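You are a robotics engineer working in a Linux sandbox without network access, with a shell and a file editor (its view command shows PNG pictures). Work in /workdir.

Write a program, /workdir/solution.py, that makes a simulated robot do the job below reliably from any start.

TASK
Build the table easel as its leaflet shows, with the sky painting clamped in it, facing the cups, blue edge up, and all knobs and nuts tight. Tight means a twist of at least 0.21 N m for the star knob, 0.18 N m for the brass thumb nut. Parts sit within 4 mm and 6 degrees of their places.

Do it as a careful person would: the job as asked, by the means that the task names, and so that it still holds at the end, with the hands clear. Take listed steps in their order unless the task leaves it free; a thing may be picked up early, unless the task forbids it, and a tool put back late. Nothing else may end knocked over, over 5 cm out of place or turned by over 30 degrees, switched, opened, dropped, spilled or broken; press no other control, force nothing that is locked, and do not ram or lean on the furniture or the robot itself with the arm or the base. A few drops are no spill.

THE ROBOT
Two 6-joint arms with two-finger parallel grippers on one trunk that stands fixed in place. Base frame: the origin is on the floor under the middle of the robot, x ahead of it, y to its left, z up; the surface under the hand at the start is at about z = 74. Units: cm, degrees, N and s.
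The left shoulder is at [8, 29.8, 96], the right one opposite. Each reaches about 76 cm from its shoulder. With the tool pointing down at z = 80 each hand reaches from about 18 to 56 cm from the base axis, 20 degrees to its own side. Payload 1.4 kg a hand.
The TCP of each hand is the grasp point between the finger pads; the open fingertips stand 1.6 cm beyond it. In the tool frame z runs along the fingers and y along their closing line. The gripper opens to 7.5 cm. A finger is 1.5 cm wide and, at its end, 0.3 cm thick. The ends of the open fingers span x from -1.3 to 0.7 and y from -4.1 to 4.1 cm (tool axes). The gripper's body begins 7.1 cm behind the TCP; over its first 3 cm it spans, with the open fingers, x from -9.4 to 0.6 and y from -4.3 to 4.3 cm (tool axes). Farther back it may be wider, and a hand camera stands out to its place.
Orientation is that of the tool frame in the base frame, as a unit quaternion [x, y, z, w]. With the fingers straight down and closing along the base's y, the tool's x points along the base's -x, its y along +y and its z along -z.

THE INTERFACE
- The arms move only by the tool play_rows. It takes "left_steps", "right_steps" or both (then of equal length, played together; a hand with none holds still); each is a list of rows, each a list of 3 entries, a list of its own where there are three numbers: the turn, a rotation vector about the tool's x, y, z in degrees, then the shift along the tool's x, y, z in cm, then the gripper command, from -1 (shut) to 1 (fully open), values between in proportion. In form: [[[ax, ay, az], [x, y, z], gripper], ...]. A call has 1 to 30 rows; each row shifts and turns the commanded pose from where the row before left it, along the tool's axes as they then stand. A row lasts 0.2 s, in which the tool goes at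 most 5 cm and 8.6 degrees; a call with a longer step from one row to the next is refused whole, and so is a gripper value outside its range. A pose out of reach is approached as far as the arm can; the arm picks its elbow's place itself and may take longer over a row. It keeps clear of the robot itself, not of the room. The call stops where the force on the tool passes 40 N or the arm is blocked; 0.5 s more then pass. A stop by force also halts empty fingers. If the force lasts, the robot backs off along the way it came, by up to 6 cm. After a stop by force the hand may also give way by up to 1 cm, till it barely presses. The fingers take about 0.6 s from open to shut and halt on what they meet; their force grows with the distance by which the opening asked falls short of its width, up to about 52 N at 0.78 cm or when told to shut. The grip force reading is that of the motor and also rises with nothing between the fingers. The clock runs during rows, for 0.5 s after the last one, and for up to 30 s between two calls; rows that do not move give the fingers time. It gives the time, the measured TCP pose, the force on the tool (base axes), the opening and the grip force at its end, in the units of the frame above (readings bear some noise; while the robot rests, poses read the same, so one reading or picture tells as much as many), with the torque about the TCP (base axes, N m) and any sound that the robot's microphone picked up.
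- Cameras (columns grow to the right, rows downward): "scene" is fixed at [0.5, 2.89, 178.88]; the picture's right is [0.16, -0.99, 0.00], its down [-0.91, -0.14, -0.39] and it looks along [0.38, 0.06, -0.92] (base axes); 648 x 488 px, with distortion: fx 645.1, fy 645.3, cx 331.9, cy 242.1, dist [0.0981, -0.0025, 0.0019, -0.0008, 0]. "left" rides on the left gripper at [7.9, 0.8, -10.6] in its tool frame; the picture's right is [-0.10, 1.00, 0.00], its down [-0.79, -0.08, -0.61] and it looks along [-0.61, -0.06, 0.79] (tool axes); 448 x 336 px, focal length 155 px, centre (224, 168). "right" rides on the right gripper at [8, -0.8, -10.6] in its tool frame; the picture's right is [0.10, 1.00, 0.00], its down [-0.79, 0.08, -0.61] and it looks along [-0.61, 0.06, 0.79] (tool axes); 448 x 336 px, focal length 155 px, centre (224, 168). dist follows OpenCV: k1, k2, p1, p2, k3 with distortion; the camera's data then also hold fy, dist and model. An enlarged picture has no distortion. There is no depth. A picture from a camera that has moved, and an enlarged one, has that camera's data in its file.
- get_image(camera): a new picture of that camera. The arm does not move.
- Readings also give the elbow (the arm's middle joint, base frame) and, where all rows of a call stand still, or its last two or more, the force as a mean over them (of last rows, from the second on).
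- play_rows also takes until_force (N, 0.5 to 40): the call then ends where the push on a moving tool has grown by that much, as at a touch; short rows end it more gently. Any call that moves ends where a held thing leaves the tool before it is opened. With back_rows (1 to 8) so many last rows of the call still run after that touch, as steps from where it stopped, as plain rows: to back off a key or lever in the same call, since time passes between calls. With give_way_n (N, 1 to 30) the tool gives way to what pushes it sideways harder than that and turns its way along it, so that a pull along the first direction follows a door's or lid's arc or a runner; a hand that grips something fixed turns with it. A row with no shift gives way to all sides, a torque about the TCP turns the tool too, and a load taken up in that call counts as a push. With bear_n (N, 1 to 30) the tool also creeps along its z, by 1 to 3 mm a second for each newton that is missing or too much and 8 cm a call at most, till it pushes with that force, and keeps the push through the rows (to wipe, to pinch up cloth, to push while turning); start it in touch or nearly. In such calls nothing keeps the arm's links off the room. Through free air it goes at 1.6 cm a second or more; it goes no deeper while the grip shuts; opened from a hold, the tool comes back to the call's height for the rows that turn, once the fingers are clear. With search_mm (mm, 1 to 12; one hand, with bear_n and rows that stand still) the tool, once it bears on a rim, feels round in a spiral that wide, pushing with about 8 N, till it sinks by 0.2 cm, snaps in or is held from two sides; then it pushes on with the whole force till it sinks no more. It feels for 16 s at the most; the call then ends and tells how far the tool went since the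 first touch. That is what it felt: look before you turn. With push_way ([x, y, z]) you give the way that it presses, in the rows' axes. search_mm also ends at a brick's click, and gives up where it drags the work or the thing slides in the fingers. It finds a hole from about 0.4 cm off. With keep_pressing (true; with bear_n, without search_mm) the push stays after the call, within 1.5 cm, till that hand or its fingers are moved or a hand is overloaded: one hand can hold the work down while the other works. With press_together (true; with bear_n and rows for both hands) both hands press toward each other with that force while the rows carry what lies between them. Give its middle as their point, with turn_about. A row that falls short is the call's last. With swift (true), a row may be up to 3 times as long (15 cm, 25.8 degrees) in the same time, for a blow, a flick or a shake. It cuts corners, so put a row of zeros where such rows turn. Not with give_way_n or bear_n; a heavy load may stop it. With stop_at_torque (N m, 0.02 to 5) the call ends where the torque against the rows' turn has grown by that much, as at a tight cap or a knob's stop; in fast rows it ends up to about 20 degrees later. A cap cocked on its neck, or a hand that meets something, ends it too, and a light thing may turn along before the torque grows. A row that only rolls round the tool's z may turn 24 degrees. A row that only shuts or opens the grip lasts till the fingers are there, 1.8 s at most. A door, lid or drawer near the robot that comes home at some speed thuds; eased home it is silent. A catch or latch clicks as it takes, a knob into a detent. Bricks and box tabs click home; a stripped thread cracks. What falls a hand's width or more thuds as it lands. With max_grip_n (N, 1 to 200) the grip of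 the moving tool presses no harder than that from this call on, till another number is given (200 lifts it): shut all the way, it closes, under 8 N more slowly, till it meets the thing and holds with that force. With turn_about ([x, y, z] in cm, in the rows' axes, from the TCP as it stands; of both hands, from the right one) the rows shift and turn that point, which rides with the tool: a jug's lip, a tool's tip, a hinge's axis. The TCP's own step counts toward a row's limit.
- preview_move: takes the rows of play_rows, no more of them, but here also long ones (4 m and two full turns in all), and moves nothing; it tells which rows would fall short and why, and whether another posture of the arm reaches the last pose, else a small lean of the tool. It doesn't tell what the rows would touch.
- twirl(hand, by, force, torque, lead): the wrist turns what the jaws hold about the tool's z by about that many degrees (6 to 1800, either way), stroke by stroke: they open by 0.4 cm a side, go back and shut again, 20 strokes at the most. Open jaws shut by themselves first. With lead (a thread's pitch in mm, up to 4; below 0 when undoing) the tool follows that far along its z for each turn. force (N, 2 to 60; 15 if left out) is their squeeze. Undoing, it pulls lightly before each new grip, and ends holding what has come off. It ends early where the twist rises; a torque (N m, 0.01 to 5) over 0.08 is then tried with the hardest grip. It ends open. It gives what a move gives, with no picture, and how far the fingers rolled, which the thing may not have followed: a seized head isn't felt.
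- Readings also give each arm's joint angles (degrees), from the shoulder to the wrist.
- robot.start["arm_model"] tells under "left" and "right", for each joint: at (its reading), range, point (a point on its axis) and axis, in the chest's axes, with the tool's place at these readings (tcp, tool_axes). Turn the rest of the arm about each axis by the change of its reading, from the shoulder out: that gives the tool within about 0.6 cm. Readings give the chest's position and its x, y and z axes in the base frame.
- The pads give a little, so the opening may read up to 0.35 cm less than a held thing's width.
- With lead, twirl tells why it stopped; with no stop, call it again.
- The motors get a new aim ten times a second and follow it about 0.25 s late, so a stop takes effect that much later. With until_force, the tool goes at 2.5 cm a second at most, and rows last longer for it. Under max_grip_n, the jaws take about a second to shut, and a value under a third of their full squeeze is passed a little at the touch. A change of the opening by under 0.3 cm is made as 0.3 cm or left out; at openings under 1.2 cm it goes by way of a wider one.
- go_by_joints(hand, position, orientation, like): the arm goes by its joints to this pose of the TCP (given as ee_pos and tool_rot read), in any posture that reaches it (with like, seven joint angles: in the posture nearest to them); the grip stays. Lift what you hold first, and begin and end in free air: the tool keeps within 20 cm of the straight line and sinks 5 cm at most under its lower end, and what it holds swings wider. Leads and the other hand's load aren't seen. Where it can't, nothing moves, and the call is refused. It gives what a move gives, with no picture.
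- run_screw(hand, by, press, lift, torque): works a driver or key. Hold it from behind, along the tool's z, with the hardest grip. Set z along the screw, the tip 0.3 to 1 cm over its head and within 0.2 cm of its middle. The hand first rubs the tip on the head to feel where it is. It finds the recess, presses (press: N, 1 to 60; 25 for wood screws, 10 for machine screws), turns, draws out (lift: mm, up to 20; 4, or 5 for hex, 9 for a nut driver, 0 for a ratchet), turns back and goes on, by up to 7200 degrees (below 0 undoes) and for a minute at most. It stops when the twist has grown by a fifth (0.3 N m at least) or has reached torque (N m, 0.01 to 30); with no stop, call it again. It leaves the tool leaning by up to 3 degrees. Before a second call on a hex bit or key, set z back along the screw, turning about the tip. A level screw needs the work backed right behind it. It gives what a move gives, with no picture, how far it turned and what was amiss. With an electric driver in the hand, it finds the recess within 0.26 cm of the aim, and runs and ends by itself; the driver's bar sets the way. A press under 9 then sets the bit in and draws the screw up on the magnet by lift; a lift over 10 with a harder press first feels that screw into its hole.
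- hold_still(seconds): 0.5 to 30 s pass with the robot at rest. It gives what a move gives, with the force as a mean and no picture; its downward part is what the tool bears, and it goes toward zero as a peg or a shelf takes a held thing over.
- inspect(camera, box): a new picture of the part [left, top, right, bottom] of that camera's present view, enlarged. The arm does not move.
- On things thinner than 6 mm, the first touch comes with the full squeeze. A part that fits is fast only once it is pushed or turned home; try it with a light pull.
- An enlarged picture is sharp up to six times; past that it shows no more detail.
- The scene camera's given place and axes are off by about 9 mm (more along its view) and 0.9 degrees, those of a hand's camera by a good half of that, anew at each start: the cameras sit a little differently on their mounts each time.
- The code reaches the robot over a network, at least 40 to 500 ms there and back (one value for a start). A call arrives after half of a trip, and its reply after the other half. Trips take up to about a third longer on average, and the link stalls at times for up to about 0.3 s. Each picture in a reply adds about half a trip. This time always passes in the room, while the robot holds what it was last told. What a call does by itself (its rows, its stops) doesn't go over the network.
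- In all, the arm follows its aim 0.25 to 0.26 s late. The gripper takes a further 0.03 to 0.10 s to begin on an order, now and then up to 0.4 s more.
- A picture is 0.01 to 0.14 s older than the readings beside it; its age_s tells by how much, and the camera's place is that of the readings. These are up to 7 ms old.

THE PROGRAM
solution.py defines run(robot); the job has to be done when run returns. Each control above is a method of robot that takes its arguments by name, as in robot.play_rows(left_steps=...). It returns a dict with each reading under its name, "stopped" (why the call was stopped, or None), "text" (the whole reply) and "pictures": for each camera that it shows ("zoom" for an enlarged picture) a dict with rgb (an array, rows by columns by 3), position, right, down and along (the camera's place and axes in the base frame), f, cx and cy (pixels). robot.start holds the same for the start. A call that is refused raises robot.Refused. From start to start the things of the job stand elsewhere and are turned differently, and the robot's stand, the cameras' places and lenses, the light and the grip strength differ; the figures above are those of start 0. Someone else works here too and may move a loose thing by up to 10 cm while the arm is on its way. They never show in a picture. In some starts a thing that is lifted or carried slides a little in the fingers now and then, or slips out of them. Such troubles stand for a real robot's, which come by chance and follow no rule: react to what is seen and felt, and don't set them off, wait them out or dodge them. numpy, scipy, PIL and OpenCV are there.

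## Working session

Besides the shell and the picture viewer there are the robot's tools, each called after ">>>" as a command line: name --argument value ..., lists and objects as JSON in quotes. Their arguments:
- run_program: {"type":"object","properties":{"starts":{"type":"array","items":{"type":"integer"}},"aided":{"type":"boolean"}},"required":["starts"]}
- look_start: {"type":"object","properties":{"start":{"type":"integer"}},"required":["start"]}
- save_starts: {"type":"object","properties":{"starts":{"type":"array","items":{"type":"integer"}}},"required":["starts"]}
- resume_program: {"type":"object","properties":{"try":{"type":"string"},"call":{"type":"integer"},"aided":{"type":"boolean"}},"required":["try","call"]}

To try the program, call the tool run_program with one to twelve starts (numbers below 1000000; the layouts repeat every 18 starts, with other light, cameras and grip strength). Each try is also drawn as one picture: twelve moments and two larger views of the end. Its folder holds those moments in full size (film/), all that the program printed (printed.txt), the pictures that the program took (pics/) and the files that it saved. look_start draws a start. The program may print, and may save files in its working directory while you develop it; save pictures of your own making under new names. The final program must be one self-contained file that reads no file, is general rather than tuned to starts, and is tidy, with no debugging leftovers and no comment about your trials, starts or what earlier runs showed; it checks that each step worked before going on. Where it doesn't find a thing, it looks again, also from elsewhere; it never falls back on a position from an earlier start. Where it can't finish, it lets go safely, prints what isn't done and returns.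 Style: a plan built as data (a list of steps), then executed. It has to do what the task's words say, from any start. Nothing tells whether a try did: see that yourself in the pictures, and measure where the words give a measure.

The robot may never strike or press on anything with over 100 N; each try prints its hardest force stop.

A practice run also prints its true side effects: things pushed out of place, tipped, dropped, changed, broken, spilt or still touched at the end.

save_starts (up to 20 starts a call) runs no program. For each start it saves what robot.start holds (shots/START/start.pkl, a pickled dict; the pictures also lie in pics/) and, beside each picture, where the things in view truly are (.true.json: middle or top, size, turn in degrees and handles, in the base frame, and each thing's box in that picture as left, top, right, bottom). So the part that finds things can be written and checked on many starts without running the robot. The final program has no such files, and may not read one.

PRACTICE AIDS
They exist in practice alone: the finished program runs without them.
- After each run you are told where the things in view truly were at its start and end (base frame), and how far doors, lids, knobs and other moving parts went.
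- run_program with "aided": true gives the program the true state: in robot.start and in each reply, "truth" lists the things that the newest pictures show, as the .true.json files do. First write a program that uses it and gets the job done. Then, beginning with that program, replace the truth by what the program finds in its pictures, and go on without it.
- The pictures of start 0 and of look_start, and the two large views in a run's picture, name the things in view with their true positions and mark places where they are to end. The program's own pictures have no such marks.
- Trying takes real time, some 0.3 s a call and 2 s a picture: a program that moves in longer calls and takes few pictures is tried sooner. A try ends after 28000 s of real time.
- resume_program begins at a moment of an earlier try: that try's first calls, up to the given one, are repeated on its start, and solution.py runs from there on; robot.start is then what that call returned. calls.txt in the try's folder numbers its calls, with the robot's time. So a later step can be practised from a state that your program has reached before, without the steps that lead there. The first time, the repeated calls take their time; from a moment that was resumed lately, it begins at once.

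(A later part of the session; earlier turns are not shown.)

```bash
cd /workdir; cat src/e_arm.py src/f_plan.py src/j_grasp.py
```

```text
# ---------------------------------------------------------------- an arm as it truly stands

JOINT_AXES = (2, 1, 1, 1, 0, 2)
WEIGHTS = ((1, (0, 0, 15), 1.3), (2, (14, 0, 5), 1.0), (3, (4, 0, -4), 0.5), (6, (-4, 0, -9), 0.8))
ERRORS, PASSING = 28, slice(22, 28)
FINGER_CLOUDS = {way: FINGERS[way].cloud(0.8) for way in FINGERS}
LIMB_CLOUDS = {2: LIMBS[2].cloud(3.0), 3: LIMBS[3].cloud(2.2)}


def error_terms(F):
    """How the tool is turned and shifted from its reading by one standard deviation of each of the arm's errors.

    They are: the joints' zeros, their sag, the hand's seat, the stand's, and a rest that passes as the arm moves."""
    R, p = F[6][:3, :3], F[6][:3, 3]
    axes = np.array([frame[:3, k] for frame, k in zip(F, JOINT_AXES)])
    origins = np.array([frame[:3, 3] for frame in F[:6]])
    J = np.r_[axes.T, np.cross(axes, p - origins).T]
    centres = np.array([apply(F[i], c) for i, c, _ in WEIGHTS])
    borne = np.triu(np.ones((4, 4))) * [mass for *_, mass in WEIGHTS]
    arms = borne @ centres - borne.sum(1)[:, None] * origins[1:5]
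    torques = 0.098 * (arms[:, 0] * axes[1:5, 1] - arms[:, 1] * axes[1:5, 0])
    return np.hstack([J * math.radians(1.7), J[:, 1:5] * torques * np.radians([0.3, 0.3, 1, 1]),
                      np.kron(np.diag([math.radians(1.5), 0.35]), R), play(1.0, 0.35), play(0.25, 0.12)])


class Arm:
    """One arm: its readings, what is known of their errors, and its bodies."""

    def __init__(self, side, mount):
        self.side, self.mount, self.errors = side, mount, np.zeros(ERRORS)
        self.reading, self.aim, self.gap, self.grip = np.eye(4), np.eye(4), 7.5, 1.0
        self.load, self.grasp = None, None
        self.tool = Body("tool", None, np.eye(4))
        self.camera = Body("camera", None, mount, self.tool)
        self.fingers = [Body("robot", FINGERS[way], np.eye(4), self.tool) for way in (-1, 1)]
        self.hand = [Body("robot", HAND_SHAPE, np.eye(4), self.tool), Body("lens", lens_shape(mount), np.eye(4), self.tool)]
        self.limbs = [Body("robot", shape, np.eye(4)) for shape in LIMBS]
        self.hand_cloud = np.vstack([body.shape.cloud(1.3) for body in self.hand])

    @property
    def q(self):
        return inverse(self.side, self.reading)

    def bodies(self):
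        return self.fingers + self.hand + self.limbs

    def tool_of(self, F):
        return nudged(F[6], F[6][:3, 3], error_terms(F) @ self.errors)

    def update(self):
        F = links(self.side, self.q)
        self.tool.local = self.tool_of(F)
        for way, finger in zip((-1, 1), self.fingers):
            finger.local = shift(y=way * self.gap / 2)
        for limb, frame in zip(self.limbs, F):
            limb.local = frame

    def joints_for(self, T, rounds=2):
        """The joint readings with which the tool is truly at T."""
        aim, q = T, inverse(self.side, T)
        for _ in range(rounds):
            aim = aim @ inv(self.tool_of(links(self.side, q))) @ T
            q = inverse(self.side, aim)
        return q

    def outline(self, gap):
        """Points on the hand in the tool's axes, and the room that each of them wants."""
        fingers = np.vstack([FINGER_CLOUDS[way] + (0, way * gap / 2, 0) for way in (-1, 1)])
        return np.vstack([fingers, self.hand_cloud]), np.r_[0.06 * (1.55 - fingers[:, 2]), np.full(len(self.hand_cloud), 0.5)]

    def room(self, qs, gap, obstacles, load=np.zeros((0, 3)), floor=TABLE):
        """The least clearance (cm) of the arm, and of points that it carries, over these postures."""
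        points, pad = self.outline(gap)
        pad = np.r_[pad, np.zeros(len(load)), np.full(sum(map(len, LIMB_CLOUDS.values())), 0.5)]
        clouds, least = [], 9.0
        for q in qs:
            F = links(self.side, q)
            hand = apply(self.tool_of(F), np.vstack([points, load]))
            clouds += [hand] + [apply(F[i], cloud) for i, cloud in LIMB_CLOUDS.items()]
            for i in range(3):
                least = min(least, 2 * LIMBS[i].distance(apply(inv(F[i]), hand[len(points) - len(self.hand_cloud)::3])).min() + 1.0)
        return min(least, clearance(np.vstack(clouds), obstacles, np.tile(pad, len(qs)), floor))


def distances(P, obstacles):
    """How far each point keeps from the obstacles; from 3.5 cm on, all is one."""
    d = np.full(len(P), 3.5)
    low, high = P.min(0) - 3.5, P.max(0) + 3.5
    for body in obstacles:
        lo, hi = body.bounds()
        if np.all(lo < high) and np.all(hi > low):
            near = np.flatnonzero(P[:, 2] < hi[2] + 3.5)
            for k in (0, 1):
                near = near[np.abs(P[near, k] - (lo[k] + hi[k]) / 2) < (hi[k] - lo[k]) / 2 + 3.5]
            if len(near):
                d[near] = np.minimum(d[near], body.shape.distance(apply(inv(body.T), P[near])))
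    return d


def clearance(P, obstacles, pad=0.0, floor=TABLE):
    """How far the points keep from the floor level and the obstacles, less their pads."""
    return float((np.minimum(distances(P, obstacles), P[:, 2] - floor) - pad).min())


class Doubt:
    """The joint covariance of all that is estimated: poses of bodies and errors of arms."""

    def __init__(self):
        self.spans, self.P = {}, np.zeros((0, 0))

    def reset(self, key, basis):
        if key not in self.spans:
            self.spans[key] = slice(len(self.P), len(self.P) + len(basis))
            self.P = np.pad(self.P, (0, len(basis)))
        self.P[self.spans[key]] = self.P[:, self.spans[key]] = 0
        self.widen(key, basis)

    def widen(self, key, basis):
        self.P[self.spans[key], self.spans[key]] += basis @ basis.T

    def widen_together(self, bases):
        """Widen the doubt of several bodies by steps that they take in common."""
        rows = [k for key in bases for k in range(len(self.P))[self.spans[key]]]
        steps = np.array([step for basis in bases.values() for step in basis])
        self.P[np.ix_(rows, rows)] += steps @ steps.T if rows else 0

    def fade(self, arm, keep):
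        """The passing part of an arm's error is renewed as the arm moves."""
        rows = np.arange(len(self.P))[self.spans[arm]][PASSING]
        arm.errors[PASSING] *= keep
        self.P[rows] *= keep
        self.P[:, rows] *= keep
        self.P[rows, rows] += 1 - keep ** 2

    def freedom(self, bodies, arms):
        """The steps of these bodies and of the arms' tools for a row of unit numbers, and the whole state's steps."""
        A = np.zeros((len(bodies) + len(arms), 6, len(self.P)))
        for rows, key in zip(A, bodies + arms):
            rows[:, self.spans[key]] = error_terms(links(key.side, key.q)) if key in arms else np.eye(6)
        A = A.reshape(-1, len(self.P))
        sizes, ways = np.linalg.eigh(A @ self.P @ A.T)
        sizes, ways = np.sqrt(sizes[sizes > 1e-10]), ways[:, sizes > 1e-10]
        steps = (ways * sizes).reshape(-1, 6, len(sizes))
        return dict(zip(bodies + [arm.tool for arm in arms], steps)), self.P @ A.T @ ways / sizes

    def accept(self, gain, a, spread):
        change = gain @ a
        self.P -= gain @ (np.eye(len(a)) - spread) @ gain.T
        for key, span in self.spans.items():
            if isinstance(key, Arm):
                key.errors += change[span]
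                key.update()
            else:
                key.local = nudged(key.local, pivot_of(key), change[span])


# ---------------------------------------------------------------- finding a way for an arm

JOINT_PACE = np.array([1.0, 1.0, 0.8, 0.5, 0.45, 0.3])


def between(a, b, step=3.0):
    n = max(1, math.ceil(np.abs((b - a) * JOINT_PACE).max() / step))
    return [a + (b - a) * (k + 1) / n for k in range(n)]


def line_of(A, B, cm=1.5, degrees=5.0):
    """Poses on the straight way from A to B, without A."""
    far, angle = gap_between(A, B)
    n = max(1, math.ceil(far / cm), math.ceil(angle / degrees))
    return [blend(A, B, (k + 1) / n) for k in range(n)]


def find_way(arm, goal, obstacles, rng, margin):
    """Postures that lead from the present one to the goal and keep the margin, or as much of it as the ends do."""
    start, gap = arm.q, max(arm.gap, 3.75 * (1 + arm.grip) if arm.load is None else 0)
    load = np.zeros((0, 3)) if arm.load is None else apply(arm.load.local, arm.load.shape.cloud(1.0))
    ends = [(q, arm.room([q], gap, obstacles, load) - 0.25) for q in (start, goal)]

    def free(a, b):
        qs = between(a, b)
        needs = np.array([min([margin] + [room + 0.07 * max(0, np.abs((q - end) * JOINT_PACE).max() - 2) for end, room in ends])
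                          for q in qs]).round(1)
        for need in np.unique(needs)[::-1]:
            some = [q for q, n in zip(qs, needs) if n == need]
            if any(arm.room(some[k::3], gap, obstacles, load) < need for k in range(min(3, len(some)))):
                return False
        return True

    def shortened(way):
        short = [way[0]]
        while len(way) > 1:
            k = next((k for k in range(len(way) - 1, 1, -1) if free(way[0], way[k])), 1)
            way = way[k:]
            short.append(way[0])
        return short

    def eased(q):
        """Postures that raise the hand or draw it back, and from which the way to q is free."""
        T = forward(arm.side, q)
        plain = [shift(z=h) @ T for h in (4, 9, 16)] + [shift(z=h) @ T @ shift(z=-6) for h in (0, 6)]
        for ways in (plain, [shift(*rng.uniform((-6, -6, 0), (6, 6, 12))) @ T for _ in range(25)]):
            found = [p for p in inverse(arm.side, np.array(ways)) if slack(p) > 2 and free(q, p)]
            if found:
                break
        return found[:5]

    if free(start, goal):
        return [start, goal]
    trees = [[[q]] + [[q, p] for p in eased(q)] for q in (start, goal)]
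    pairs = sorted(itertools.product(*trees), key=lambda pair: pair[0][-1][1] + pair[0][-1][2] + pair[1][-1][1] + pair[1][-1][2])
    for a, b in pairs[:6]:
        if free(a[-1], b[-1]):
            return shortened(a + b[::-1])
    for trial in range(300):
        wide = min(1.0, 0.3 + trial / 100)
        q = start + (goal - start) * rng.random() + rng.normal(size=6) * wide * (35, 30, 30, 35, 35, 40) - (0, 12, 12, 0, 0, 0)
        q = np.clip(q, LIMITS[:, 0] + 4, LIMITS[:, 1] - 4)
        if slack(q) < 3 or arm.room([q], gap, obstacles, load) < margin:
            continue
        joined = []
        for tree in trees:
            near = sorted(tree, key=lambda way: np.linalg.norm((way[-1] - q) * JOINT_PACE))[:2]
            way = next((way + [q] for way in near if free(way[-1], q)), None)
            if way:
                tree.append(way)
                joined.append(way)
        if len(joined) == 2:
            return shortened(joined[0] + joined[1][-2::-1])
    return None


# ---------------------------------------------------------------- choosing how to hold a part

class Grasp:
    """The tool in a part's axes, the part's width between the pads, the opening to come with, and a cost."""

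    def __init__(self, pose, width, opening, cost):
        self.pose, self.width, self.opening, self.cost = pose, width, opening, cost


def pinch(point, pitch, level, depth=0.7):
    """The tool with the point between its pads, depth beyond the TCP, raised or lowered till the fingers reach the level."""
    G = tool_at(point, 0, pitch) @ shift(-0.1, 0, -depth)
    return shift(z=level - apply(G, FINGERS[1].corners)[:, 2].min()) @ G


def across(width, opening, places, level, pitches, extra=0):
    """Grasps across a part that lies along x, from both of its ends' sides; the first place and pitch are the best."""
    return [Grasp(turn(Z, yaw) @ pinch((x, 0, 0), pitch, level), width, opening,
                  extra + abs(x - places[0]) / 4 + abs(pitch - pitches[0]) / 30)
            for yaw in (0, 180) for x in places for pitch in pitches]


def about(width, opening, level, pitches, extra=0):
    """Grasps of a round part; the first pitch is the best."""
    return [Grasp(pinch((0, 0, 0), pitch, level), width, opening, extra + abs(pitch - pitches[0]) / 20) for pitch in pitches]


def moved(T, grasps):
    return [Grasp(T @ g.pose, g.width, g.opening, g.cost) for g in grasps]


def turns(step):
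    return np.array([turn(Z, angle) for angle in range(0, 360, step)])


ROUND, TWO_WAYS, ONE_WAY = turns(15), turns(180), turns(360)
LAID = turn(X, 90) @ turn(Z, 90)
BY_SOCKET = [Grasp(shift(x=k * 8.97) @ turn(Z, 90) @ shift(x=-0.25) @ pinch((0, 0, 0), pitch, BEAM - 0.85, 1.3), 6.07, 7.2, 6)
             for k in (-1, 1) for pitch in (-12, -20)]
Handling = collections.namedtuple("Handling", "turns squeeze grasps")
HANDLING = {
    "base": Handling(ONE_WAY, 200, moved(shift(0, STUD_Y, BOARD), across(4, 5.6, (0,), 0.6, (0, 15, -15, 30)))),
    "beam": Handling(TWO_WAYS, 200, across(4, 5.0, (0,), 1.4, (0, 15, 30, -15))[:4] + BY_SOCKET),
    "knob": Handling(ROUND, 200, about(3.05, 4.4, 0.25, (0, 15, 30, 45, -15))),
    "upright": Handling(TWO_WAYS, 200, [Grasp(LAID @ pinch((z, 0, 0), pitch, -0.55), 1.8, 2.6, abs(z - 9) / 3 + abs(pitch + 20) / 15)
                                       for z in (9, 11, 13) for pitch in (-30, -20, -12, 0)]),
    "peg": Handling(ROUND, 200, about(1.4, 2.8, 3.05, (-30, -42, -20, -10, 0, 15, 30, 45))),
    "ledge": Handling(ONE_WAY, 200, across(5.6, 6.8, (-8.9,), 0.2, (47, 43, 51)) + across(5.6, 6.8, (0, -4), 0.3, (0, 20, -20))),
    "painting": Handling(ONE_WAY, 30, across(1.8, 3.4, (0, -4), 11.2, (20, 32, 45)) + across(1.8, 3.4, (-7.5,), 11.0, (45, 60, 75), 2)),
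    "clamp": Handling(ONE_WAY, 200, across(5.8, 7.0, (0, -3, -5.5, 3), 0.3, (15, 0, 30, 45))),
    "rail": Handling(TWO_WAYS, 200, across(2.4, 3.8, (0, -2.5, 2.5, -5, 5), 0.2, (15, 0, 30, 45))[:20]),
    "nut": Handling(ROUND, 200, about(2.6, 4.0, 0.3, (25, 35, 45, 12, 0, -15))),
    "cup": Handling(ROUND, 12, about(4.2, 5.8, 1.6, (30, 42, 50, 15, 0, -15, -30))),
}
NUDGE, YIELDING = 0.9, ("beam", "upright", "ledge", "clamp", "rail", "knob", "nut", "cup")
LIFT = np.array([shift(z=height) for height in (4.5, 2, 0)])


class Option(collections.namedtuple("Option", "cost arm grasp pose")):
    """A part at a pose, held by an arm with a grasp."""

    def room(self, obstacles):
        qs = [self.arm.joints_for(lift @ self.pose @ self.grasp.pose, 1) for lift in LIFT[::2]]
        return self.arm.room(qs, self.grasp.opening, obstacles, floor=0)


def strain(arm, tools):
    """How hard runs of tool poses (along the last axis but two) are on the arm; infinite where it can't do them."""
    q = inverse(arm.side, tools)
    lens = (tools @ arm.camera.local[:, 3])[..., :3]
    barred = (STAND.distance(lens.reshape(-1, 3)).reshape(lens.shape[:-1]) < 1.5) | (lens[..., 2] < TABLE + 1.2)
    least = np.where(barred, -1, slack(q)).min(-1)
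    return np.where(least < 0, np.inf, np.maximum(0, 30 - least) ** 2 / 120 + np.abs(q[..., -1, 4:]) @ (1 / 90, 1 / 200))


def ease(arm, held, kind, poses, offsets):
    """The cost of this grasp for each of the part's poses and each of its like turns, obstacles aside."""
    return strain(arm, offsets @ (poses[..., None, :, :] @ HANDLING[kind].turns @ held.pose)[..., None, :, :])


def only_nudges(arm, qs, gap, obstacles):
    """Whether the fingertips go free, so that their sloping backs at most edge a loose part aside."""
    firm = [body for body in obstacles if body.parent or body.kind not in YIELDING]
    tips = np.vstack([cloud[cloud[:, 2] > 0.8] + (0, way * gap / 2, 0) for way, cloud in FINGER_CLOUDS.items()])
    tips = np.vstack([apply(arm.tool_of(links(arm.side, q)), tips) for q in qs])
    return clearance(tips, obstacles, floor=0) > 0.15 and arm.room(qs, gap, firm, floor=TABLE - 0.6) > 0


def screened(eye, point, obstacles):
    """Whether a part hides what lies round the point from the eye."""
    point = point + 1.2 * unit(eye - point)
    near = [body for body in obstacles if body.kind in HANDLING and np.linalg.norm(body.T[:3, 3] - point) < 25]
    return any(body.shape.hides(apply(inv(body.T), eye), apply(inv(body.T), [point]), -0.3)[0] for body in near)


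def best_turn(arm, held, kind, T, offsets, obstacles):
    """The best of the like turns of a part at T for this grasp, with the hand going through the offsets."""
    best, costs = Option(math.inf, arm, held, None), ease(arm, held, kind, T, offsets)
    for k in np.argsort(costs):
        if costs[k] >= best.cost:
            break
        qs = [arm.joints_for(offset @ T @ HANDLING[kind].turns[k] @ held.pose, 1) for offset in offsets]
        if slack(np.array(qs)).min() < 2:
            continue
        room = arm.room(qs[-1:], held.opening, obstacles, floor=TABLE - 0.6)
        if room > -NUDGE:
            room = min(room, arm.room(qs[:-1], held.opening, obstacles, floor=TABLE - 0.6))
        cost = costs[k] + 4 * max(0, 0.7 - room)
        if cost < best.cost and HANDLING[kind].turns is ROUND:
            eye = (offsets[-2] @ T @ ROUND[k] @ held.pose @ arm.camera.local)[:3, 3]
            cost += 6 * screened(eye, apply(T, (0, 0, SHAPES[kind].corners[:, 2].max())), obstacles)
        if cost < best.cost and (room > 0 or room > -NUDGE and only_nudges(arm, qs, held.opening, obstacles)):
            best = Option(cost, arm, held, T @ HANDLING[kind].turns[k])
    return best


def options(arms, kind, T, offsets, obstacles):
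    """For each arm and grasp that can serve, the best way to hold a part at T."""
    found = (best_turn(arm, held, kind, T, offsets, obstacles) for arm in arms for held in HANDLING[kind].grasps)
    return {(option.arm, option.grasp): option for option in found if option.pose is not None}


def best_pair(picks, puts):
    """The cost, pick and put of the best grasp that serves at both ends."""
    pairs = [(picks[key].cost + puts[key].cost + key[1].cost, picks[key], puts[key]) for key in picks if key in puts]
    return min(pairs, key=lambda pair: pair[0], default=(math.inf, None, None))


FINGERTIP = Grasp(np.eye(4), 0, 0, 0)
TIPS = np.array([(0.68, 0, 1.55), (-0.35, 0, 1.4)])
TOUCHES = np.array([tool_at((0, 0, 0), yaw, pitch) @ turn(Z, roll) for yaw in range(-90, 91, 15)
                    for pitch in (-25, -12, 0, 20, 40, 52, 60, 70) for roll in (0, -60, 60, -90, 90)])


def best_touch(arms, points, normal, moves, part, obstacles):
    """The option for setting shut fingertips on one of these points of a part, and going through the moves."""
    tips = TIPS @ TOUCHES[:, :3, :3].transpose(0, 2, 1)
    tips = tips[np.arange(len(tips)), (tips @ normal).argmin(1)]
    tools = np.array([shift(*(point - tip)) @ R for point in points for R, tip in zip(TOUCHES, tips)])
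    slants = np.degrees(np.arccos(np.clip(-tools[:, :3, 2] @ normal, -1, 1)))
    offsets = np.array([shift(*move) for move in [3 * normal] + moves + [moves[-1] + 2 * normal]])
    costs = np.array([strain(arm, offsets @ tools[:, None]) + np.where(slants < 66, slants / 15, np.inf) for arm in arms])
    for i, k in np.argwhere(np.isfinite(costs))[np.argsort(costs[np.isfinite(costs)])][:300]:
        arm = arms[i]
        qs = np.array([arm.joints_for(offset @ tools[k], 1) for offset in offsets])
        if slack(qs).min() > 1.5 and arm.room(qs, 0, obstacles) > 0.2:
            if part is None or arm.room([arm.joints_for(shift(*(0.4 * normal)) @ tools[k])], 0, [part]) > 0:
                return Option(costs[i, k], arm, FINGERTIP, tools[k])
    return None
```

```bash
cd /workdir; cat src/a_geom.py src/b_shape.py src/c_parts.py src/d_view.py
```

```text
import collections
import itertools
import math

import cv2
import numpy as np
from scipy.ndimage import binary_opening, distance_transform_edt, map_coordinates
from scipy.spatial import ConvexHull
from scipy.spatial.transform import Rotation

TABLE = 74.0
X, Y, Z = np.eye(3)


# ---------------------------------------------------------------- poses (4 x 4, cm)

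def unit(v):
    v = np.asarray(v, float)
    return v / (np.linalg.norm(v, axis=-1, keepdims=True) + 1e-12)


def pose(R=None, p=(0, 0, 0)):
    T = np.eye(4)
    if R is not None:
        T[:3, :3] = R
    T[:3, 3] = p
    return T


def shift(x=0.0, y=0.0, z=0.0):
    return pose(None, (x, y, z))


def exp3(v):
    return cv2.Rodrigues(np.asarray(v, float))[0]


def log3(R):
    return Rotation.from_matrix(R).as_rotvec()


def turn(axis, degrees, about=(0, 0, 0)):
    R = exp3(np.asarray(axis, float) * math.radians(degrees))
    return pose(R, np.asarray(about, float) - R @ np.asarray(about, float))


def inv(T):
    return pose(T[:3, :3].T, -T[:3, :3].T @ T[:3, 3])


def apply(T, P):
    return np.asarray(P, float) @ T[:3, :3].T + T[:3, 3]


def twist(v):
    """The pose of a small step: three turns (rad), then three shifts."""
    return pose(exp3(v[:3]), v[3:])


def untwist(T):
    return np.r_[log3(T[:3, :3]), T[:3, 3]]


def gap_between(A, B):
    """Distance (cm) and angle (degrees) between two poses."""
    v = untwist(inv(A) @ B)
    return float(np.linalg.norm(v[3:])), math.degrees(np.linalg.norm(v[:3]))


def blend(A, B, s):
    return A @ twist(s * untwist(inv(A) @ B))


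def heading(T):
    return math.degrees(math.atan2(T[1, 0], T[0, 0]))


def lean(T):
    return math.degrees(math.acos(np.clip(T[2, 2], -1, 1)))


def wrap(degrees, period=360.0):
    return (degrees + period / 2) % period - period / 2


def box_corners(lo, hi):
    return np.array(list(itertools.product(*zip(lo, hi))))


def on_table(x, y, yaw=0.0):
    return shift(x, y, TABLE) @ turn(Z, yaw)


DOWN = pose(np.diag([-1.0, 1.0, -1.0]))


def tool_at(p, yaw=0.0, pitch=0.0, sway=0.0):
    """The tool at p, turned by yaw about the vertical, its fingers swung forward by pitch and sideways by sway."""
    return shift(*p) @ turn(Z, yaw) @ turn(X, sway) @ turn(Y, -pitch) @ DOWN


# ---------------------------------------------------------------- the arm's kinematics

SIDE = {"left": 1.0, "right": -1.0}
CHEST = np.array([0.0, 0.0, 96.0])
UPPER, FORE, WRIST, HAND = 26.4, (24.5, 6.0), 7.4, (4.4, 16.63)
LIMITS = np.array([[-145.0, 145.0], [-88, 118], [24, 175], [-88, 88], [-88, 88], [-118, 118]])


def spin(i, degrees):
    c, s = math.cos(math.radians(degrees)), math.sin(math.radians(degrees))
    T = np.eye(4)
    j, k = (i + 1) % 3, (i + 2) % 3
    T[j, j], T[j, k], T[k, j], T[k, k] = c, -s, s, c
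    return T


def links(side, q):
    """The frames of the six joints and of the tool. Both arms count their angles the same way here."""
    F = [shift(*(CHEST + (6, 30 * SIDE[side], 0))) @ spin(2, q[0])]
    F.append(F[-1] @ shift(x=2) @ spin(1, q[1]))
    F.append(F[-1] @ shift(z=UPPER) @ spin(1, q[2] - 90))
    F.append(F[-1] @ shift(FORE[0], 0, FORE[1]) @ spin(1, q[3] - 90))
    F.append(F[-1] @ shift(z=-WRIST) @ spin(0, q[4]))
    F.append(F[-1] @ spin(2, q[5]))
    F.append(F[-1] @ shift(-HAND[0], 0, -HAND[1]) @ DOWN)
    return F


def forward(side, q):
    return links(side, q)[-1]


def inverse(side, T):
    """The elbow-up joint angles of tool poses; the limits are not checked, and the arm is straight for one too far."""
    R = T[..., :3, :3] @ DOWN[:3, :3]
    w = T[..., :3, 3] + R @ (HAND[0], 0, HAND[1]) - CHEST - (6, 30 * SIDE[side], 0)
    q0 = np.arctan2(w[..., 1], w[..., 0])
    c, s = np.cos(q0)[..., None], np.sin(q0)[..., None]
    ahead, aside = c * R[..., 0, :] + s * R[..., 1, :], c * R[..., 1, :] - s * R[..., 0, :]
    pitch = np.arctan2(ahead[..., 2], R[..., 2, 2])
    r = np.hypot(w[..., 0], w[..., 1]) - 2 + WRIST * np.sin(pitch)
    z = w[..., 2] + WRIST * np.cos(pitch)
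    fore = math.hypot(*FORE)
    bend = np.arccos(np.clip((r * r + z * z - UPPER ** 2 - fore ** 2) / (2 * UPPER * fore), -1, 1))
    q1 = np.arctan2(r, z) - np.arctan2(fore * np.sin(bend), UPPER + fore * np.cos(bend))
    q2 = bend + math.atan2(FORE[1], FORE[0])
    q4, q5 = -np.arcsin(np.clip(aside[..., 2], -1, 1)), np.arctan2(aside[..., 0], aside[..., 1])
    return np.degrees(np.stack([q0, q1, q2, (pitch - q1 - q2) % (2 * np.pi) - np.pi, q4, q5], -1))


def slack(q):
    """Degrees left to a joint limit, to the stretched elbow, or till the wrist is over the shoulder."""
    a = np.radians(np.cumsum(q[..., 1:4], -1))
    ahead = UPPER * np.sin(a[..., 0]) + FORE[0] * np.sin(a[..., 1]) - FORE[1] * np.cos(a[..., 1]) + WRIST * np.sin(a[..., 2])
    return np.minimum(np.minimum(q - LIMITS[:, 0], LIMITS[:, 1] - q).min(-1), 3 * (ahead - 6))


# ---------------------------------------------------------------- models of the things

class Shape:
    """Convex solids, which hide and obstruct, and the edges that a camera can see on them."""

    STEP = 0.15

    def __init__(self):
        self.solids, self.barrels, self.corners = [], [], np.zeros((0, 3))
        self.points, self.tangents, self.clouds = np.zeros((0, 3)), np.zeros((0, 3)), {}

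    def solid(self, corners):
        corners = np.asarray(corners, float)
        planes = np.unique(np.round(ConvexHull(corners).equations, 5), axis=0)
        middle = (corners.min(0) + corners.max(0)) / 2
        self.solids.append((planes, middle, np.linalg.norm(corners - middle, axis=1).max(), corners))
        self.corners = np.vstack([self.corners, corners])
        return self

    def trace(self, points, tangents):
        self.points = np.vstack([self.points, points])
        self.tangents = np.vstack([self.tangents, unit(tangents)])
        return self

    def line(self, *path):
        for a, b in zip(np.array(path[:-1], float), np.array(path[1:], float)):
            n = max(1, round(np.linalg.norm(b - a) / self.STEP))
            self.trace(a + ((np.arange(n) + 0.5) / n)[:, None] * (b - a), np.tile(b - a, (n, 1)))
        return self

    def frame(self, xs, ys, z):
        return self.line(*[(xs[i], ys[j], z) for i, j in ((0, 0), (1, 0), (1, 1), (0, 1), (0, 0))])

    def ring(self, middle, radius, u=X, v=Y):
        a = np.linspace(0, 2 * np.pi, max(16, round(2 * np.pi * radius / self.STEP)), endpoint=False)[:, None]
        return self.trace(middle + radius * (np.cos(a) * u + np.sin(a) * v), np.cos(a) * v - np.sin(a) * u)

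    def box(self, xs, ys, zs):
        return self.solid(list(itertools.product(xs, ys, zs)))

    def block(self, xs, ys, zs):
        for x, y in itertools.product(xs, ys):
            self.line((x, y, zs[0]), (x, y, zs[1]))
        return self.frame(xs, ys, zs[0]).frame(xs, ys, zs[1]).box(xs, ys, zs)

    def bar(self, xs, section):
        """A straight piece along x with the given outline in y and z."""
        for x in xs:
            self.line(*[(x, y, z) for y, z in section + section[:1]])
        for y, z in section:
            self.line((xs[0], y, z), (xs[1], y, z))
        return self

    def cylinder(self, x, y, zs, radii, sides=14):
        a = np.linspace(0, 2 * np.pi, sides, endpoint=False)
        return self.solid([(x + r * np.cos(t), y + r * np.sin(t), z) for z, r in zip(zs, radii) for t in a])

    def barrel(self, x, y, zs, radius, top_radius=None):
        radii = (radius, top_radius or radius)
        self.barrels.append((x, y, zs, radii))
        return self.cylinder(x, y, zs, radii)

    def outline(self, eye):
        """Edge points and their directions, with the flanks of round pieces as they appear from eye."""
        P, D = [self.points], [self.tangents]
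        for x, y, zs, radii in self.barrels:
            far = math.hypot(eye[0] - x, eye[1] - y)
            if far > 1.3 * max(radii):
                n = max(2, round((zs[1] - zs[0]) / self.STEP))
                s = (np.arange(n) + 0.5) / n
                r = radii[0] + s * (radii[1] - radii[0])
                for way in (-1, 1):
                    a = math.atan2(eye[1] - y, eye[0] - x) + way * math.acos(radii[0] / far)
                    P.append(np.c_[x + r * math.cos(a), y + r * math.sin(a), zs[0] + s * (zs[1] - zs[0])])
                    D.append(np.tile(unit(P[-1][-1] - P[-1][0]), (n, 1)))
        return np.vstack(P), np.vstack(D)

    def cloud(self, spacing):
        """Points all over the solids' surface."""
        if spacing in self.clouds:
            return self.clouds[spacing]
        P = []
        for *_, corners in self.solids:
            for a, b, c in corners[ConvexHull(corners).simplices]:
                n = math.ceil(2 * np.linalg.norm([a - b, b - c, c - a], axis=1).max() / spacing)
                i, j = (k.reshape(-1, 1) / n for k in np.triu_indices(n + 1))
                P.append(a + (j - i) * (b - a) + i * (c - a))
        P = np.vstack([self.corners] + P)
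        first = np.unique(np.floor(P / spacing + 0.37), axis=0, return_index=True)[1]
        return self.clouds.setdefault(spacing, np.unique(np.vstack([self.corners, P[first]]).round(3), axis=0))

    def hides(self, eye, P, inset):
        """Which of the points lie behind a solid, seen from eye."""
        hidden = np.zeros(len(P), bool)
        ray = P - eye
        length = np.linalg.norm(ray, axis=1) + 1e-9
        for planes, middle, radius, _ in self.solids:
            along = np.clip(ray @ (middle - eye) / length, 0, length)
            near = np.flatnonzero(np.linalg.norm(eye + ray * (along / length)[:, None] - middle, axis=1) < radius + 0.5)
            if len(near):
                start = planes[:, :3] @ eye + planes[:, 3] + inset
                rate = ray[near] @ planes[:, :3].T + 1e-12
                cross = -start / rate
                enter = np.where(rate < 0, cross, 0).max(1)
                hidden[near] |= np.maximum(enter, 0) < np.minimum(np.where(rate > 0, cross, 1).min(1), 1)
        return hidden

    def distance(self, P):
        """A lower bound of each point's distance from the solids."""
        return np.min([(P @ planes[:, :3].T + planes[:, 3]).max(1) for planes, *_ in self.solids], axis=0)


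def both(v, about=0.0):
    return about - v, about + v


class Body:
    """A shape at a pose, which may ride on another body."""

    def __init__(self, kind, shape, local, parent=None):
        self.kind, self.shape, self.local, self.parent, self.perch = kind, shape, local, parent, 0.0

    @property
    def T(self):
        return self.local if self.parent is None else self.parent.T @ self.local

    def place(self, T):
        self.local = T if self.parent is None else inv(self.parent.T) @ T

    def attach(self, parent):
        T = self.T
        self.parent = parent
        self.place(T)

    def bounds(self):
        corners = apply(self.T, self.shape.corners)
        return corners.min(0), corners.max(0)

    def chain(self):
        return [self] + (self.parent.chain() if self.parent else [])


# Each part's origin is the middle of its underside, x runs along it and its front is -y.
BOARD, BEAM, SOCKET = 2.0, 3.6, 3.6
STUD_X, STUD_Y, STUD_TOP = 10.0, 3.75, 7.0
POST_X, POST_TOP, POST_TIP, CROSS_HOLE = 5.0, 23.8, 26.2, 5.2
PEG_SHANK, PEG_LENGTH = 2.6, 4.9
WELL_X, WELL_Y, WELL_DEPTH = 7.0, -4.0, 1.2
LEDGE, LEDGE_Y, CLAMP_Y = 2.2, 1.1, 1.0


def part_shapes():
    base = Shape().block(both(12.5), both(7.25), (0.05, BOARD - 0.03))
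    beam = Shape().block(both(12), both(2), (0, BEAM))
    ledge = Shape().bar(both(10.5), [(2.8, 0), (2.8, LEDGE), (-1.8, LEDGE), (-1.8, 3.97), (-2.8, 3.97), (-2.8, 0)])
    ledge.box(both(10.5), both(2.8), (0, LEDGE)).box(both(10.5), (-2.8, -1.8), (0, 3.97))
    clamp = Shape().bar(both(7.5), [(2.9, 0), (2.9, 2.3), (-2.9, 2.3), (-2.9, 0), (-2.25, 0), (-2.25, 0.7), (2.25, 0.7), (2.25, 0)])
    clamp.box(both(7.5), both(2.9), (0.7, 2.3)).box(both(7.5), (-2.9, -2.25), (0, 0.7)).box(both(7.5), (2.25, 2.9), (0, 0.7))
    rail = Shape().block(both(6.8), both(1.2), (0, 1.2))
    post = Shape().block(both(0.9), both(0.9), (0.23, 22.9)).frame(both(0.6), both(0.6), POST_TOP).frame(both(0.76), both(0.76), 0)
    for taper in (((0.9, 0.23), (0.76, 0)), ((0.9, 22.9), (0.6, POST_TOP))):
        post.solid([(a * w, b * w, z) for a in (-1, 1) for b in (-1, 1) for w, z in taper])
    post.barrel(0, 0, (POST_TOP, POST_TIP - 0.1), 0.3).ring((0, 0, POST_TIP - 0.1), 0.28)
    for k in (-1, 1):
        base.barrel(k * STUD_X, STUD_Y, (BOARD, STUD_TOP - 0.15), 0.39).ring((k * STUD_X, STUD_Y, STUD_TOP - 0.15), 0.37)
        base.ring((k * WELL_X, WELL_Y, BOARD - 0.03), 2.12)
        beam.ring((k * STUD_X, 0, BEAM), 0.5).frame(both(0.93, k * POST_X), both(0.93), BEAM)
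        ledge.frame(both(0.93, k * POST_X), both(0.93, LEDGE_Y), LEDGE)
        clamp.frame(both(0.93, k * POST_X), both(0.93, CLAMP_Y), 2.3)
        rail.ring((k * POST_X, 0, 1.2), 0.56)
        post.ring((0, k * 0.9, CROSS_HOLE), 0.41, X, Z)
        for j in (-1, 1):
            post.line((k * 0.9, j * 0.9, 22.9), (k * 0.6, j * 0.6, POST_TOP))
    peg = Shape().barrel(0, 0, (0, 0.25), 0.27, 0.39).barrel(0, 0, (0.25, PEG_SHANK), 0.39).ring((0, 0, 0.01), 0.27)
    peg.barrel(0, 0, (PEG_SHANK, PEG_LENGTH - 0.05), 0.7).ring((0, 0, PEG_SHANK), 0.7).ring((0, 0, PEG_LENGTH - 0.04), 0.66)
    cup = Shape().barrel(0, 0, (0, 3.3), 2.04, 2.07).ring((0, 0, 3.36), 2.17).ring((0, 0, 0.03), 2.04)
    nut = Shape().barrel(0, 0, (0.6, 1.4), 1.28).barrel(0, 0, (0, 0.6), 0.73)
    nut.ring((0, 0, 0.6), 1.28).ring((0, 0, 1.4), 1.28).ring((0, 0, 1.5), 0.31)
    knob = Shape().barrel(0, 0, (0.48, 1.45), 1.5).barrel(0, 0, (0, 0.48), 0.8)
    knob.ring((0, 0, 0.48), 1.5).ring((0, 0, 1.5), 1.47).ring((0, 0, 1.5), 0.4)
    painting = Shape().block(both(8.97), both(0.89), (0, 12.97))
    return {"base": base, "beam": beam, "knob": knob, "upright": post, "peg": peg, "ledge": ledge,
            "painting": painting, "clamp": clamp, "rail": rail, "nut": nut, "cup": cup}


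SHAPES = part_shapes()


def finger_shape(way):
    """One finger in the tool's axes, its pad at y = 0."""
    def piece(*corners):
        return shape.solid([(x, way * y, z) for x, ys, z in corners for y in ys])

    shape = Shape()
    shape.line(*[(x, way * y, z) for x, y, z in ((0.74, 2.28, -5.0), (0.72, 0.75, -1.29), (0.7, 0.27, 1.46), (0.62, 0.04, 1.55),
                                                 (-0.34, 0, 1.36), (-1.59, 0.01, 0.08), (-4.66, 0.21, -3.3))])
    piece((0.7, (0, 0.28), 1.55), (-0.35, (0, 0.25), 1.4), (0.72, (0, 0.75), -1.3), (-2.85, (0.1, 0.6), -1.3))
    piece((0.72, (0, 0.75), -1.3), (-2.85, (0.1, 0.6), -1.3), (0.74, (0.2, 2.2), -4.6), (-6.2, (0.2, 2.0), -4.6))
    piece((0.75, (0.2, 2.7), -4.6), (-9.5, (0.2, 2.7), -4.6), (0.75, (-0.5, 2.7), -7.1), (-9.5, (-0.5, 2.7), -7.1))
    return shape


def hand_shape():
    hand = Shape().box((-9.4, 0.75), both(4.3), (-9.0, -5.7)).box((-9.4, -6.8), both(1.7), (-11.6, -9.0))
    return hand.cylinder(-HAND[0], 0, (-19.5, -9.0), (3.1, 3.1), 10)


def lens_shape(mount):
    """The hand's camera and its boom, in the tool's axes."""
    cube = apply(mount, list(itertools.product(both(1.3), both(1.3), (-2.8, -0.3))))
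    return Shape().solid(cube).solid([apply(mount, (0, 0, -1.6)) * (k, k, 1) + (0, y, z) for k in (0, 1)
                                      for y in both(0.7) for z in both(0.7)])


FINGERS = {way: finger_shape(way) for way in (-1, 1)}
HAND_SHAPE = hand_shape()
LIMBS = [Shape().cylinder(0, 0, (-14, 4.5), (5, 5), 8),
         Shape().box(both(3), both(3.2), (0, 20)).box(both(3.8), both(4.2), (18, 30.2)),
         Shape().box((-3.5, 6), both(4.2), (-3.5, 9.5)).box((5, 24.5), both(3), (3, 9)),
         Shape().box((-3, 6), both(3.8), (-3.2, 3.2)).box((3, 10.3), both(3.2), (-10.6, -2)),
         Shape().box(both(3.2), both(3.2), (-3, 3))]
STAND = Shape().box((-14, 16.25), both(43.3), (79.5, 85.8)).cylinder(-4.4, 0.6, (83, 150), (4.5, 4.5), 8)
STAND.line((16.25, -43, 79.5), (16.25, 43, 79.5)).line((8, -43.3, 85.8), (16.25, -43.3, 85.8), (16.25, 43.3, 85.8), (8, 43.3, 85.8))


# ---------------------------------------------------------------- fitting models to pictures

def picture_pose(picture):
    R = np.c_[picture["right"], picture["down"], picture["along"]]
    return pose(Rotation.from_matrix(R).as_matrix(), picture["position"])


class View:
    """A picture with the body that took it."""

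    def __init__(self, picture, camera):
        self.camera, self.rgb = camera, np.ascontiguousarray(picture["rgb"])
        self.f = np.array([picture["f"], picture.get("fy", picture["f"])])
        self.centre = np.array([picture["cx"], picture["cy"]]) - 0.5
        self.size = np.array(self.rgb.shape[1::-1])
        if picture.get("dist") is not None:
            K = np.array([[self.f[0], 0, self.centre[0]], [0, self.f[1], self.centre[1]], [0, 0, 1]])
            self.rgb = cv2.undistort(self.rgb, K, np.asarray(picture["dist"], float))
        tone = cv2.GaussianBlur(np.sqrt(self.rgb.astype(np.float32) + 8), (0, 0), 0.8)
        self.gx = cv2.Scharr(tone, -1, 1, 0) / 32
        self.gy = cv2.Scharr(tone, -1, 0, 1) / 32
        self.grain = max(0.03, float(np.median(np.linalg.norm(self.gx, axis=2))))
        self.charts, self.robot = {}, []

    def project(self, Q):
        """Pixels of points given in the camera's axes."""
        return Q[..., :2] / np.maximum(Q[..., 2:], 1e-3) * self.f + self.centre

    def pixels(self, P):
        return self.project(apply(inv(self.camera.T), P))

    def inside(self, U, border=3):
        return np.all((U >= border) & (U <= self.size - 1 - border), axis=-1)

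    def rays(self, U):
        return np.concatenate([(U - self.centre) / self.f, np.ones(U.shape[:-1] + (1,))], -1) @ self.camera.T[:3, :3].T

    def ground(self, U, z):
        """Where the rays of these pixels meet the level z."""
        eye, rays = self.camera.T[:3, 3], self.rays(np.asarray(U, float))
        return eye + rays * ((z - eye[2]) / np.minimum(rays[..., 2:], -1e-3))

    def hidden(self, P, screens, owner=None):
        eye, hidden = self.camera.T[:3, 3], np.zeros(len(P), bool)
        camera = inv(self.camera.T)
        U = self.project(apply(camera, P))
        for body in screens:
            if body.kind == "lens" and body.parent is self.camera.parent:
                continue
            T = body.T
            Q = apply(camera @ T, body.shape.corners)
            V = self.project(Q)
            if Q[:, 2].max() < 0 or Q[:, 2].min() > 1 and ((V.min(0) > U.max(0) + 5) | (V.max(0) < U.min(0) - 5)).any():
                continue
            back = inv(T)
            inset = 0.06 if body is owner else -0.15 if body.kind == "robot" else 0.03
            hidden |= body.shape.hides(apply(back, eye), apply(back, P), inset)
        return hidden

    def normals(self, T, P, D):
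        """Pixels, unit normals and foreshortening of the edge points of a body at T."""
        M = inv(self.camera.T) @ T
        Q, E = apply(M, P), D @ M[:3, :3].T
        way = E[:, :2] - Q[:, :2] * (E[:, 2:] / np.maximum(Q[:, 2:], 1e-3))
        return self.project(Q), unit(np.c_[-way[:, 1], way[:, 0]]), np.linalg.norm(way, axis=1), Q

    def visible(self, body, screens, spacing=3.0):
        """The body's edge points that this picture can show, thinned out to a few pixels apart."""
        T = body.T
        P, D = body.shape.outline(apply(inv(T), self.camera.T[:3, 3]))
        U, N, length, Q = self.normals(T, P, D)
        keep = np.flatnonzero(self.inside(U) & (Q[:, 2] > 2) & (length > 0.2))
        if len(keep):
            stride = np.cumsum(Shape.STEP * length[keep] * self.f[0] / Q[keep, 2] / spacing).astype(int)
            keep = keep[np.r_[True, np.diff(stride) > 0]]
            keep = keep[~self.hidden(apply(T, P[keep]), [body] + [s for s in screens + self.robot if s is not body], body)]
        return P[keep], D[keep]

    def response(self, U, N):
        """How strongly the colour changes across the normals N (and not along them), in units of the grain."""
        at = U.astype(np.float32)
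        gx, gy = (cv2.remap(g, at[..., 0], at[..., 1], cv2.INTER_LINEAR) for g in (self.gx, self.gy))
        nx, ny = N[:, None, 0, None], N[:, None, 1, None]
        across = np.linalg.norm(gx * nx + gy * ny, axis=2)
        return np.maximum(across - 0.7 * np.linalg.norm(gy * nx - gx * ny, axis=2), 0) / self.grain

    def edginess(self, U, N, blur):
        """How much of an edge across N there is within about blur pixels of U: up to 1, and near 0 in clutter."""
        blur = min((1.2, 2.0, 3.0, 4.5, 6.5), key=lambda level: abs(level - blur))
        if blur not in self.charts:
            angles = np.arange(8) * np.pi / 8
            across = [np.linalg.norm(self.gx * math.cos(t) + self.gy * math.sin(t), axis=2) for t in angles]
            charts = [np.maximum(across[k] - 0.8 * across[k - 4], 0) / self.grain for k in range(8)]
            disc = cv2.getStructuringElement(cv2.MORPH_ELLIPSE, (2 * int(blur * 0.8) + 1,) * 2)
            charts = np.array([cv2.GaussianBlur(cv2.dilate(c / (c + 6), disc), (0, 0), 0.55 * blur) for c in charts])
            self.charts[blur] = np.pad(120 * (charts - 0.7 * charts.mean(0)), ((0, 0), (1, 1), (1, 1))).astype(np.int8)
        at = np.clip(U + 1.5, 0, self.size + 1).astype(int)
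        way = np.round(np.arctan2(N[..., 1], N[..., 0]) * 8 / np.pi).astype(int) % 8
        return self.charts[blur][way, at[..., 1], at[..., 0]] / np.float32(120)

    def edges_near(self, U, N, reach):
        """For each point, the offset along its normal to the likeliest edge, and that edge's weight."""
        steps = np.arange(-math.ceil(reach) - 1, math.ceil(reach) + 2, dtype=float)
        line = U[:, None] + steps[None, :, None] * N[:, None]
        side = 1.2 * np.c_[-N[:, 1], N[:, 0]][:, None]
        S = (self.response(line - side, N) + self.response(line, N) + self.response(line + side, N)) / 3
        mid = S[:, 1:-1]
        peaks = np.where((mid >= S[:, :-2]) & (mid > S[:, 2:]) & (mid > 1.6), mid / (mid + 5), 0)
        best = (peaks * np.exp(-0.7 * (steps[1:-1] / reach) ** 2)).argmax(1)
        rows = np.arange(len(U))
        a, b, c = S[rows, best], S[rows, best + 1], S[rows, best + 2]
        offset = steps[best + 1] + np.clip(0.5 * (a - c) / np.minimum(a - 2 * b + c, -1e-6), -0.5, 0.5)
        return offset, np.minimum(peaks[rows, best] * 1.8, 1.0)

    def support(self, body, screens):
        """The share of the body's visible edge points that the picture confirms, and their number."""
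        P, D = self.visible(body, screens)
        if len(P) < 4:
            return 0.0, 0
        U, N, _, Q = self.normals(body.T, P, D)
        tolerance = np.clip(0.07 * self.f[0] / np.median(Q[:, 2]), 1.0, 3.0)
        offset, weight = self.edges_near(U, N, tolerance + 0.5)
        return float(np.mean((weight > 0) & (np.abs(offset) < tolerance))), len(P)


def play(turns=(0, 0, 0), shifts=(0, 0, 0)):
    """How far a body may be off: turns (degrees) and shifts (cm) along its parent's axes, as columns."""
    sigma = np.r_[np.radians(np.broadcast_to(turns, 3)), np.broadcast_to(shifts, 3)]
    return np.diag(sigma)[:, sigma > 0]


def pivot_of(body):
    """A held thing turns about the grasp point, all else about its own origin (given in the parent's axes)."""
    return np.zeros(3) if body.parent is not None and body.parent.kind == "tool" else body.local[:3, 3]


def nudged(local, pivot, step):
    return shift(*pivot) @ twist(step) @ shift(*-pivot) @ local


def pixel_rates(view, body, P, free):
    """How the pixels of a body's points move with the free numbers (points x 2 x numbers)."""
    C, world = view.camera.T, apply(body.T, P)
    Q = apply(inv(C), world)
    depth = np.maximum(Q[:, 2], 1.0)[:, None, None]
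    slope = (C[:3, :2].T - Q[:, :2, None] / depth * C[:3, 2]) * view.f[:, None] / depth
    J = np.zeros((len(P), 2, next(iter(free.values())).shape[1]))
    for sign, chain in ((1, body.chain()), (-1, view.camera.chain())):
        for node in chain:
            if node in free:
                frame = node.parent.T if node.parent else np.eye(4)
                arm = (world - apply(frame, pivot_of(node)))[:, None]
                rates = np.concatenate([np.cross(arm, slope) @ frame[:3, :3], slope @ frame[:3, :3]], 2)
                J += sign * (rates.reshape(-1, 6) @ free[node]).reshape(J.shape)
    return J


def rough_fit(seen, free, rng):
    """Search the widest directions of the doubt by trial, where it is too wide for following the nearest edges."""
    keep = 500 / max(500, sum(len(item[2]) for item in seen))
    sets = []
    for view, body, P, D in seen:
        some = rng.random(len(P)) < max(keep, 20 / len(P))
        U, N, *_ = view.normals(body.T, P[some], D[some])
        sets.append((view, U, N, pixel_rates(view, body, P[some], free)))
    J = np.concatenate([item[3] for item in sets])
    _, sizes, ways = np.linalg.svd(J.reshape(-1, J.shape[2]) / math.sqrt(len(J)), full_matrices=False)
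    sizes, ways = sizes[:7], ways[:7]
    if sizes[0] < 2.0:
        return np.zeros(J.shape[2])
    count = min(4000, 150 * len(sizes) ** 2)
    trials, blur = np.r_[np.zeros((1, len(sizes))), 1.25 * rng.normal(size=(count, len(sizes)))], min(6.0, max(1.5, sizes[0] / 2.5))
    while True:
        scores = -0.004 * (trials ** 2).sum(1)
        for view, U, N, rates in sets:
            scores += view.edginess(U + np.einsum("pik,tk->tpi", rates @ ways.T, trials), N, blur).sum(1) / len(J)
        trials = trials[np.argsort(-scores)[:25]]
        if blur < 1.3:
            return trials[0] @ ways
        near = np.repeat(trials, count // 100, 0)
        trials = np.r_[trials, near + rng.normal(size=near.shape) * np.minimum(0.7, 0.6 * blur / sizes)]
        blur = max(1.2, blur * 0.65)


def fit(views, targets, free, screens, reaches=(4, 3, 2.5, 2, 1.5), rng=None):
    """Move the free bodies till the targets' edges lie on those in the views.

    free tells each body's step for a common row of numbers, each of which is expected to be about 1 in size.
    Returns these numbers and their covariance."""
    def move():
        for body, basis in free.items():
            body.local = nudged(*first[body], basis @ a)

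    def sight():
        seen = [(view, body, *view.visible(body, screens)) for view in views for body in targets]
        return [item for item in seen if len(item[2]) >= 4]

    first = {body: (body.local, pivot_of(body)) for body in free}
    n = next(iter(free.values())).shape[1]
    a, H = np.zeros(n), np.eye(n)
    seen = sight()
    if seen and rng is not None:
        a = rough_fit(seen, free, rng)
        move()
    for k, reach in enumerate(reaches):
        if k == 2 or (k == 0 and a.any()):
            seen = sight()
        terms = []
        for view, body, P, D in seen:
            U, N, *_ = view.normals(body.T, P, D)
            offset, weight = view.edges_near(U, N, reach)
            terms.append((offset, weight * view.inside(U, 1), np.einsum("pi,pik->pk", N, pixel_rates(view, body, P, free))))
        if not terms:
            break
        r, w, J = (np.concatenate(part) for part in zip(*terms))
        step = np.zeros(n)
        for scale in (0.8, 0.5, 0.35, 0.3):
            W = w / (1 + ((r - J @ step) / (scale * reach)) ** 2) ** 2 / (0.6 + 0.25 * reach) ** 2
            H = J.T @ (J * W[:, None]) + np.eye(n)
            step = np.linalg.solve(H, J.T @ (W * r) - a)
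        a = a + step
        move()
    return a, np.linalg.inv(H)
```

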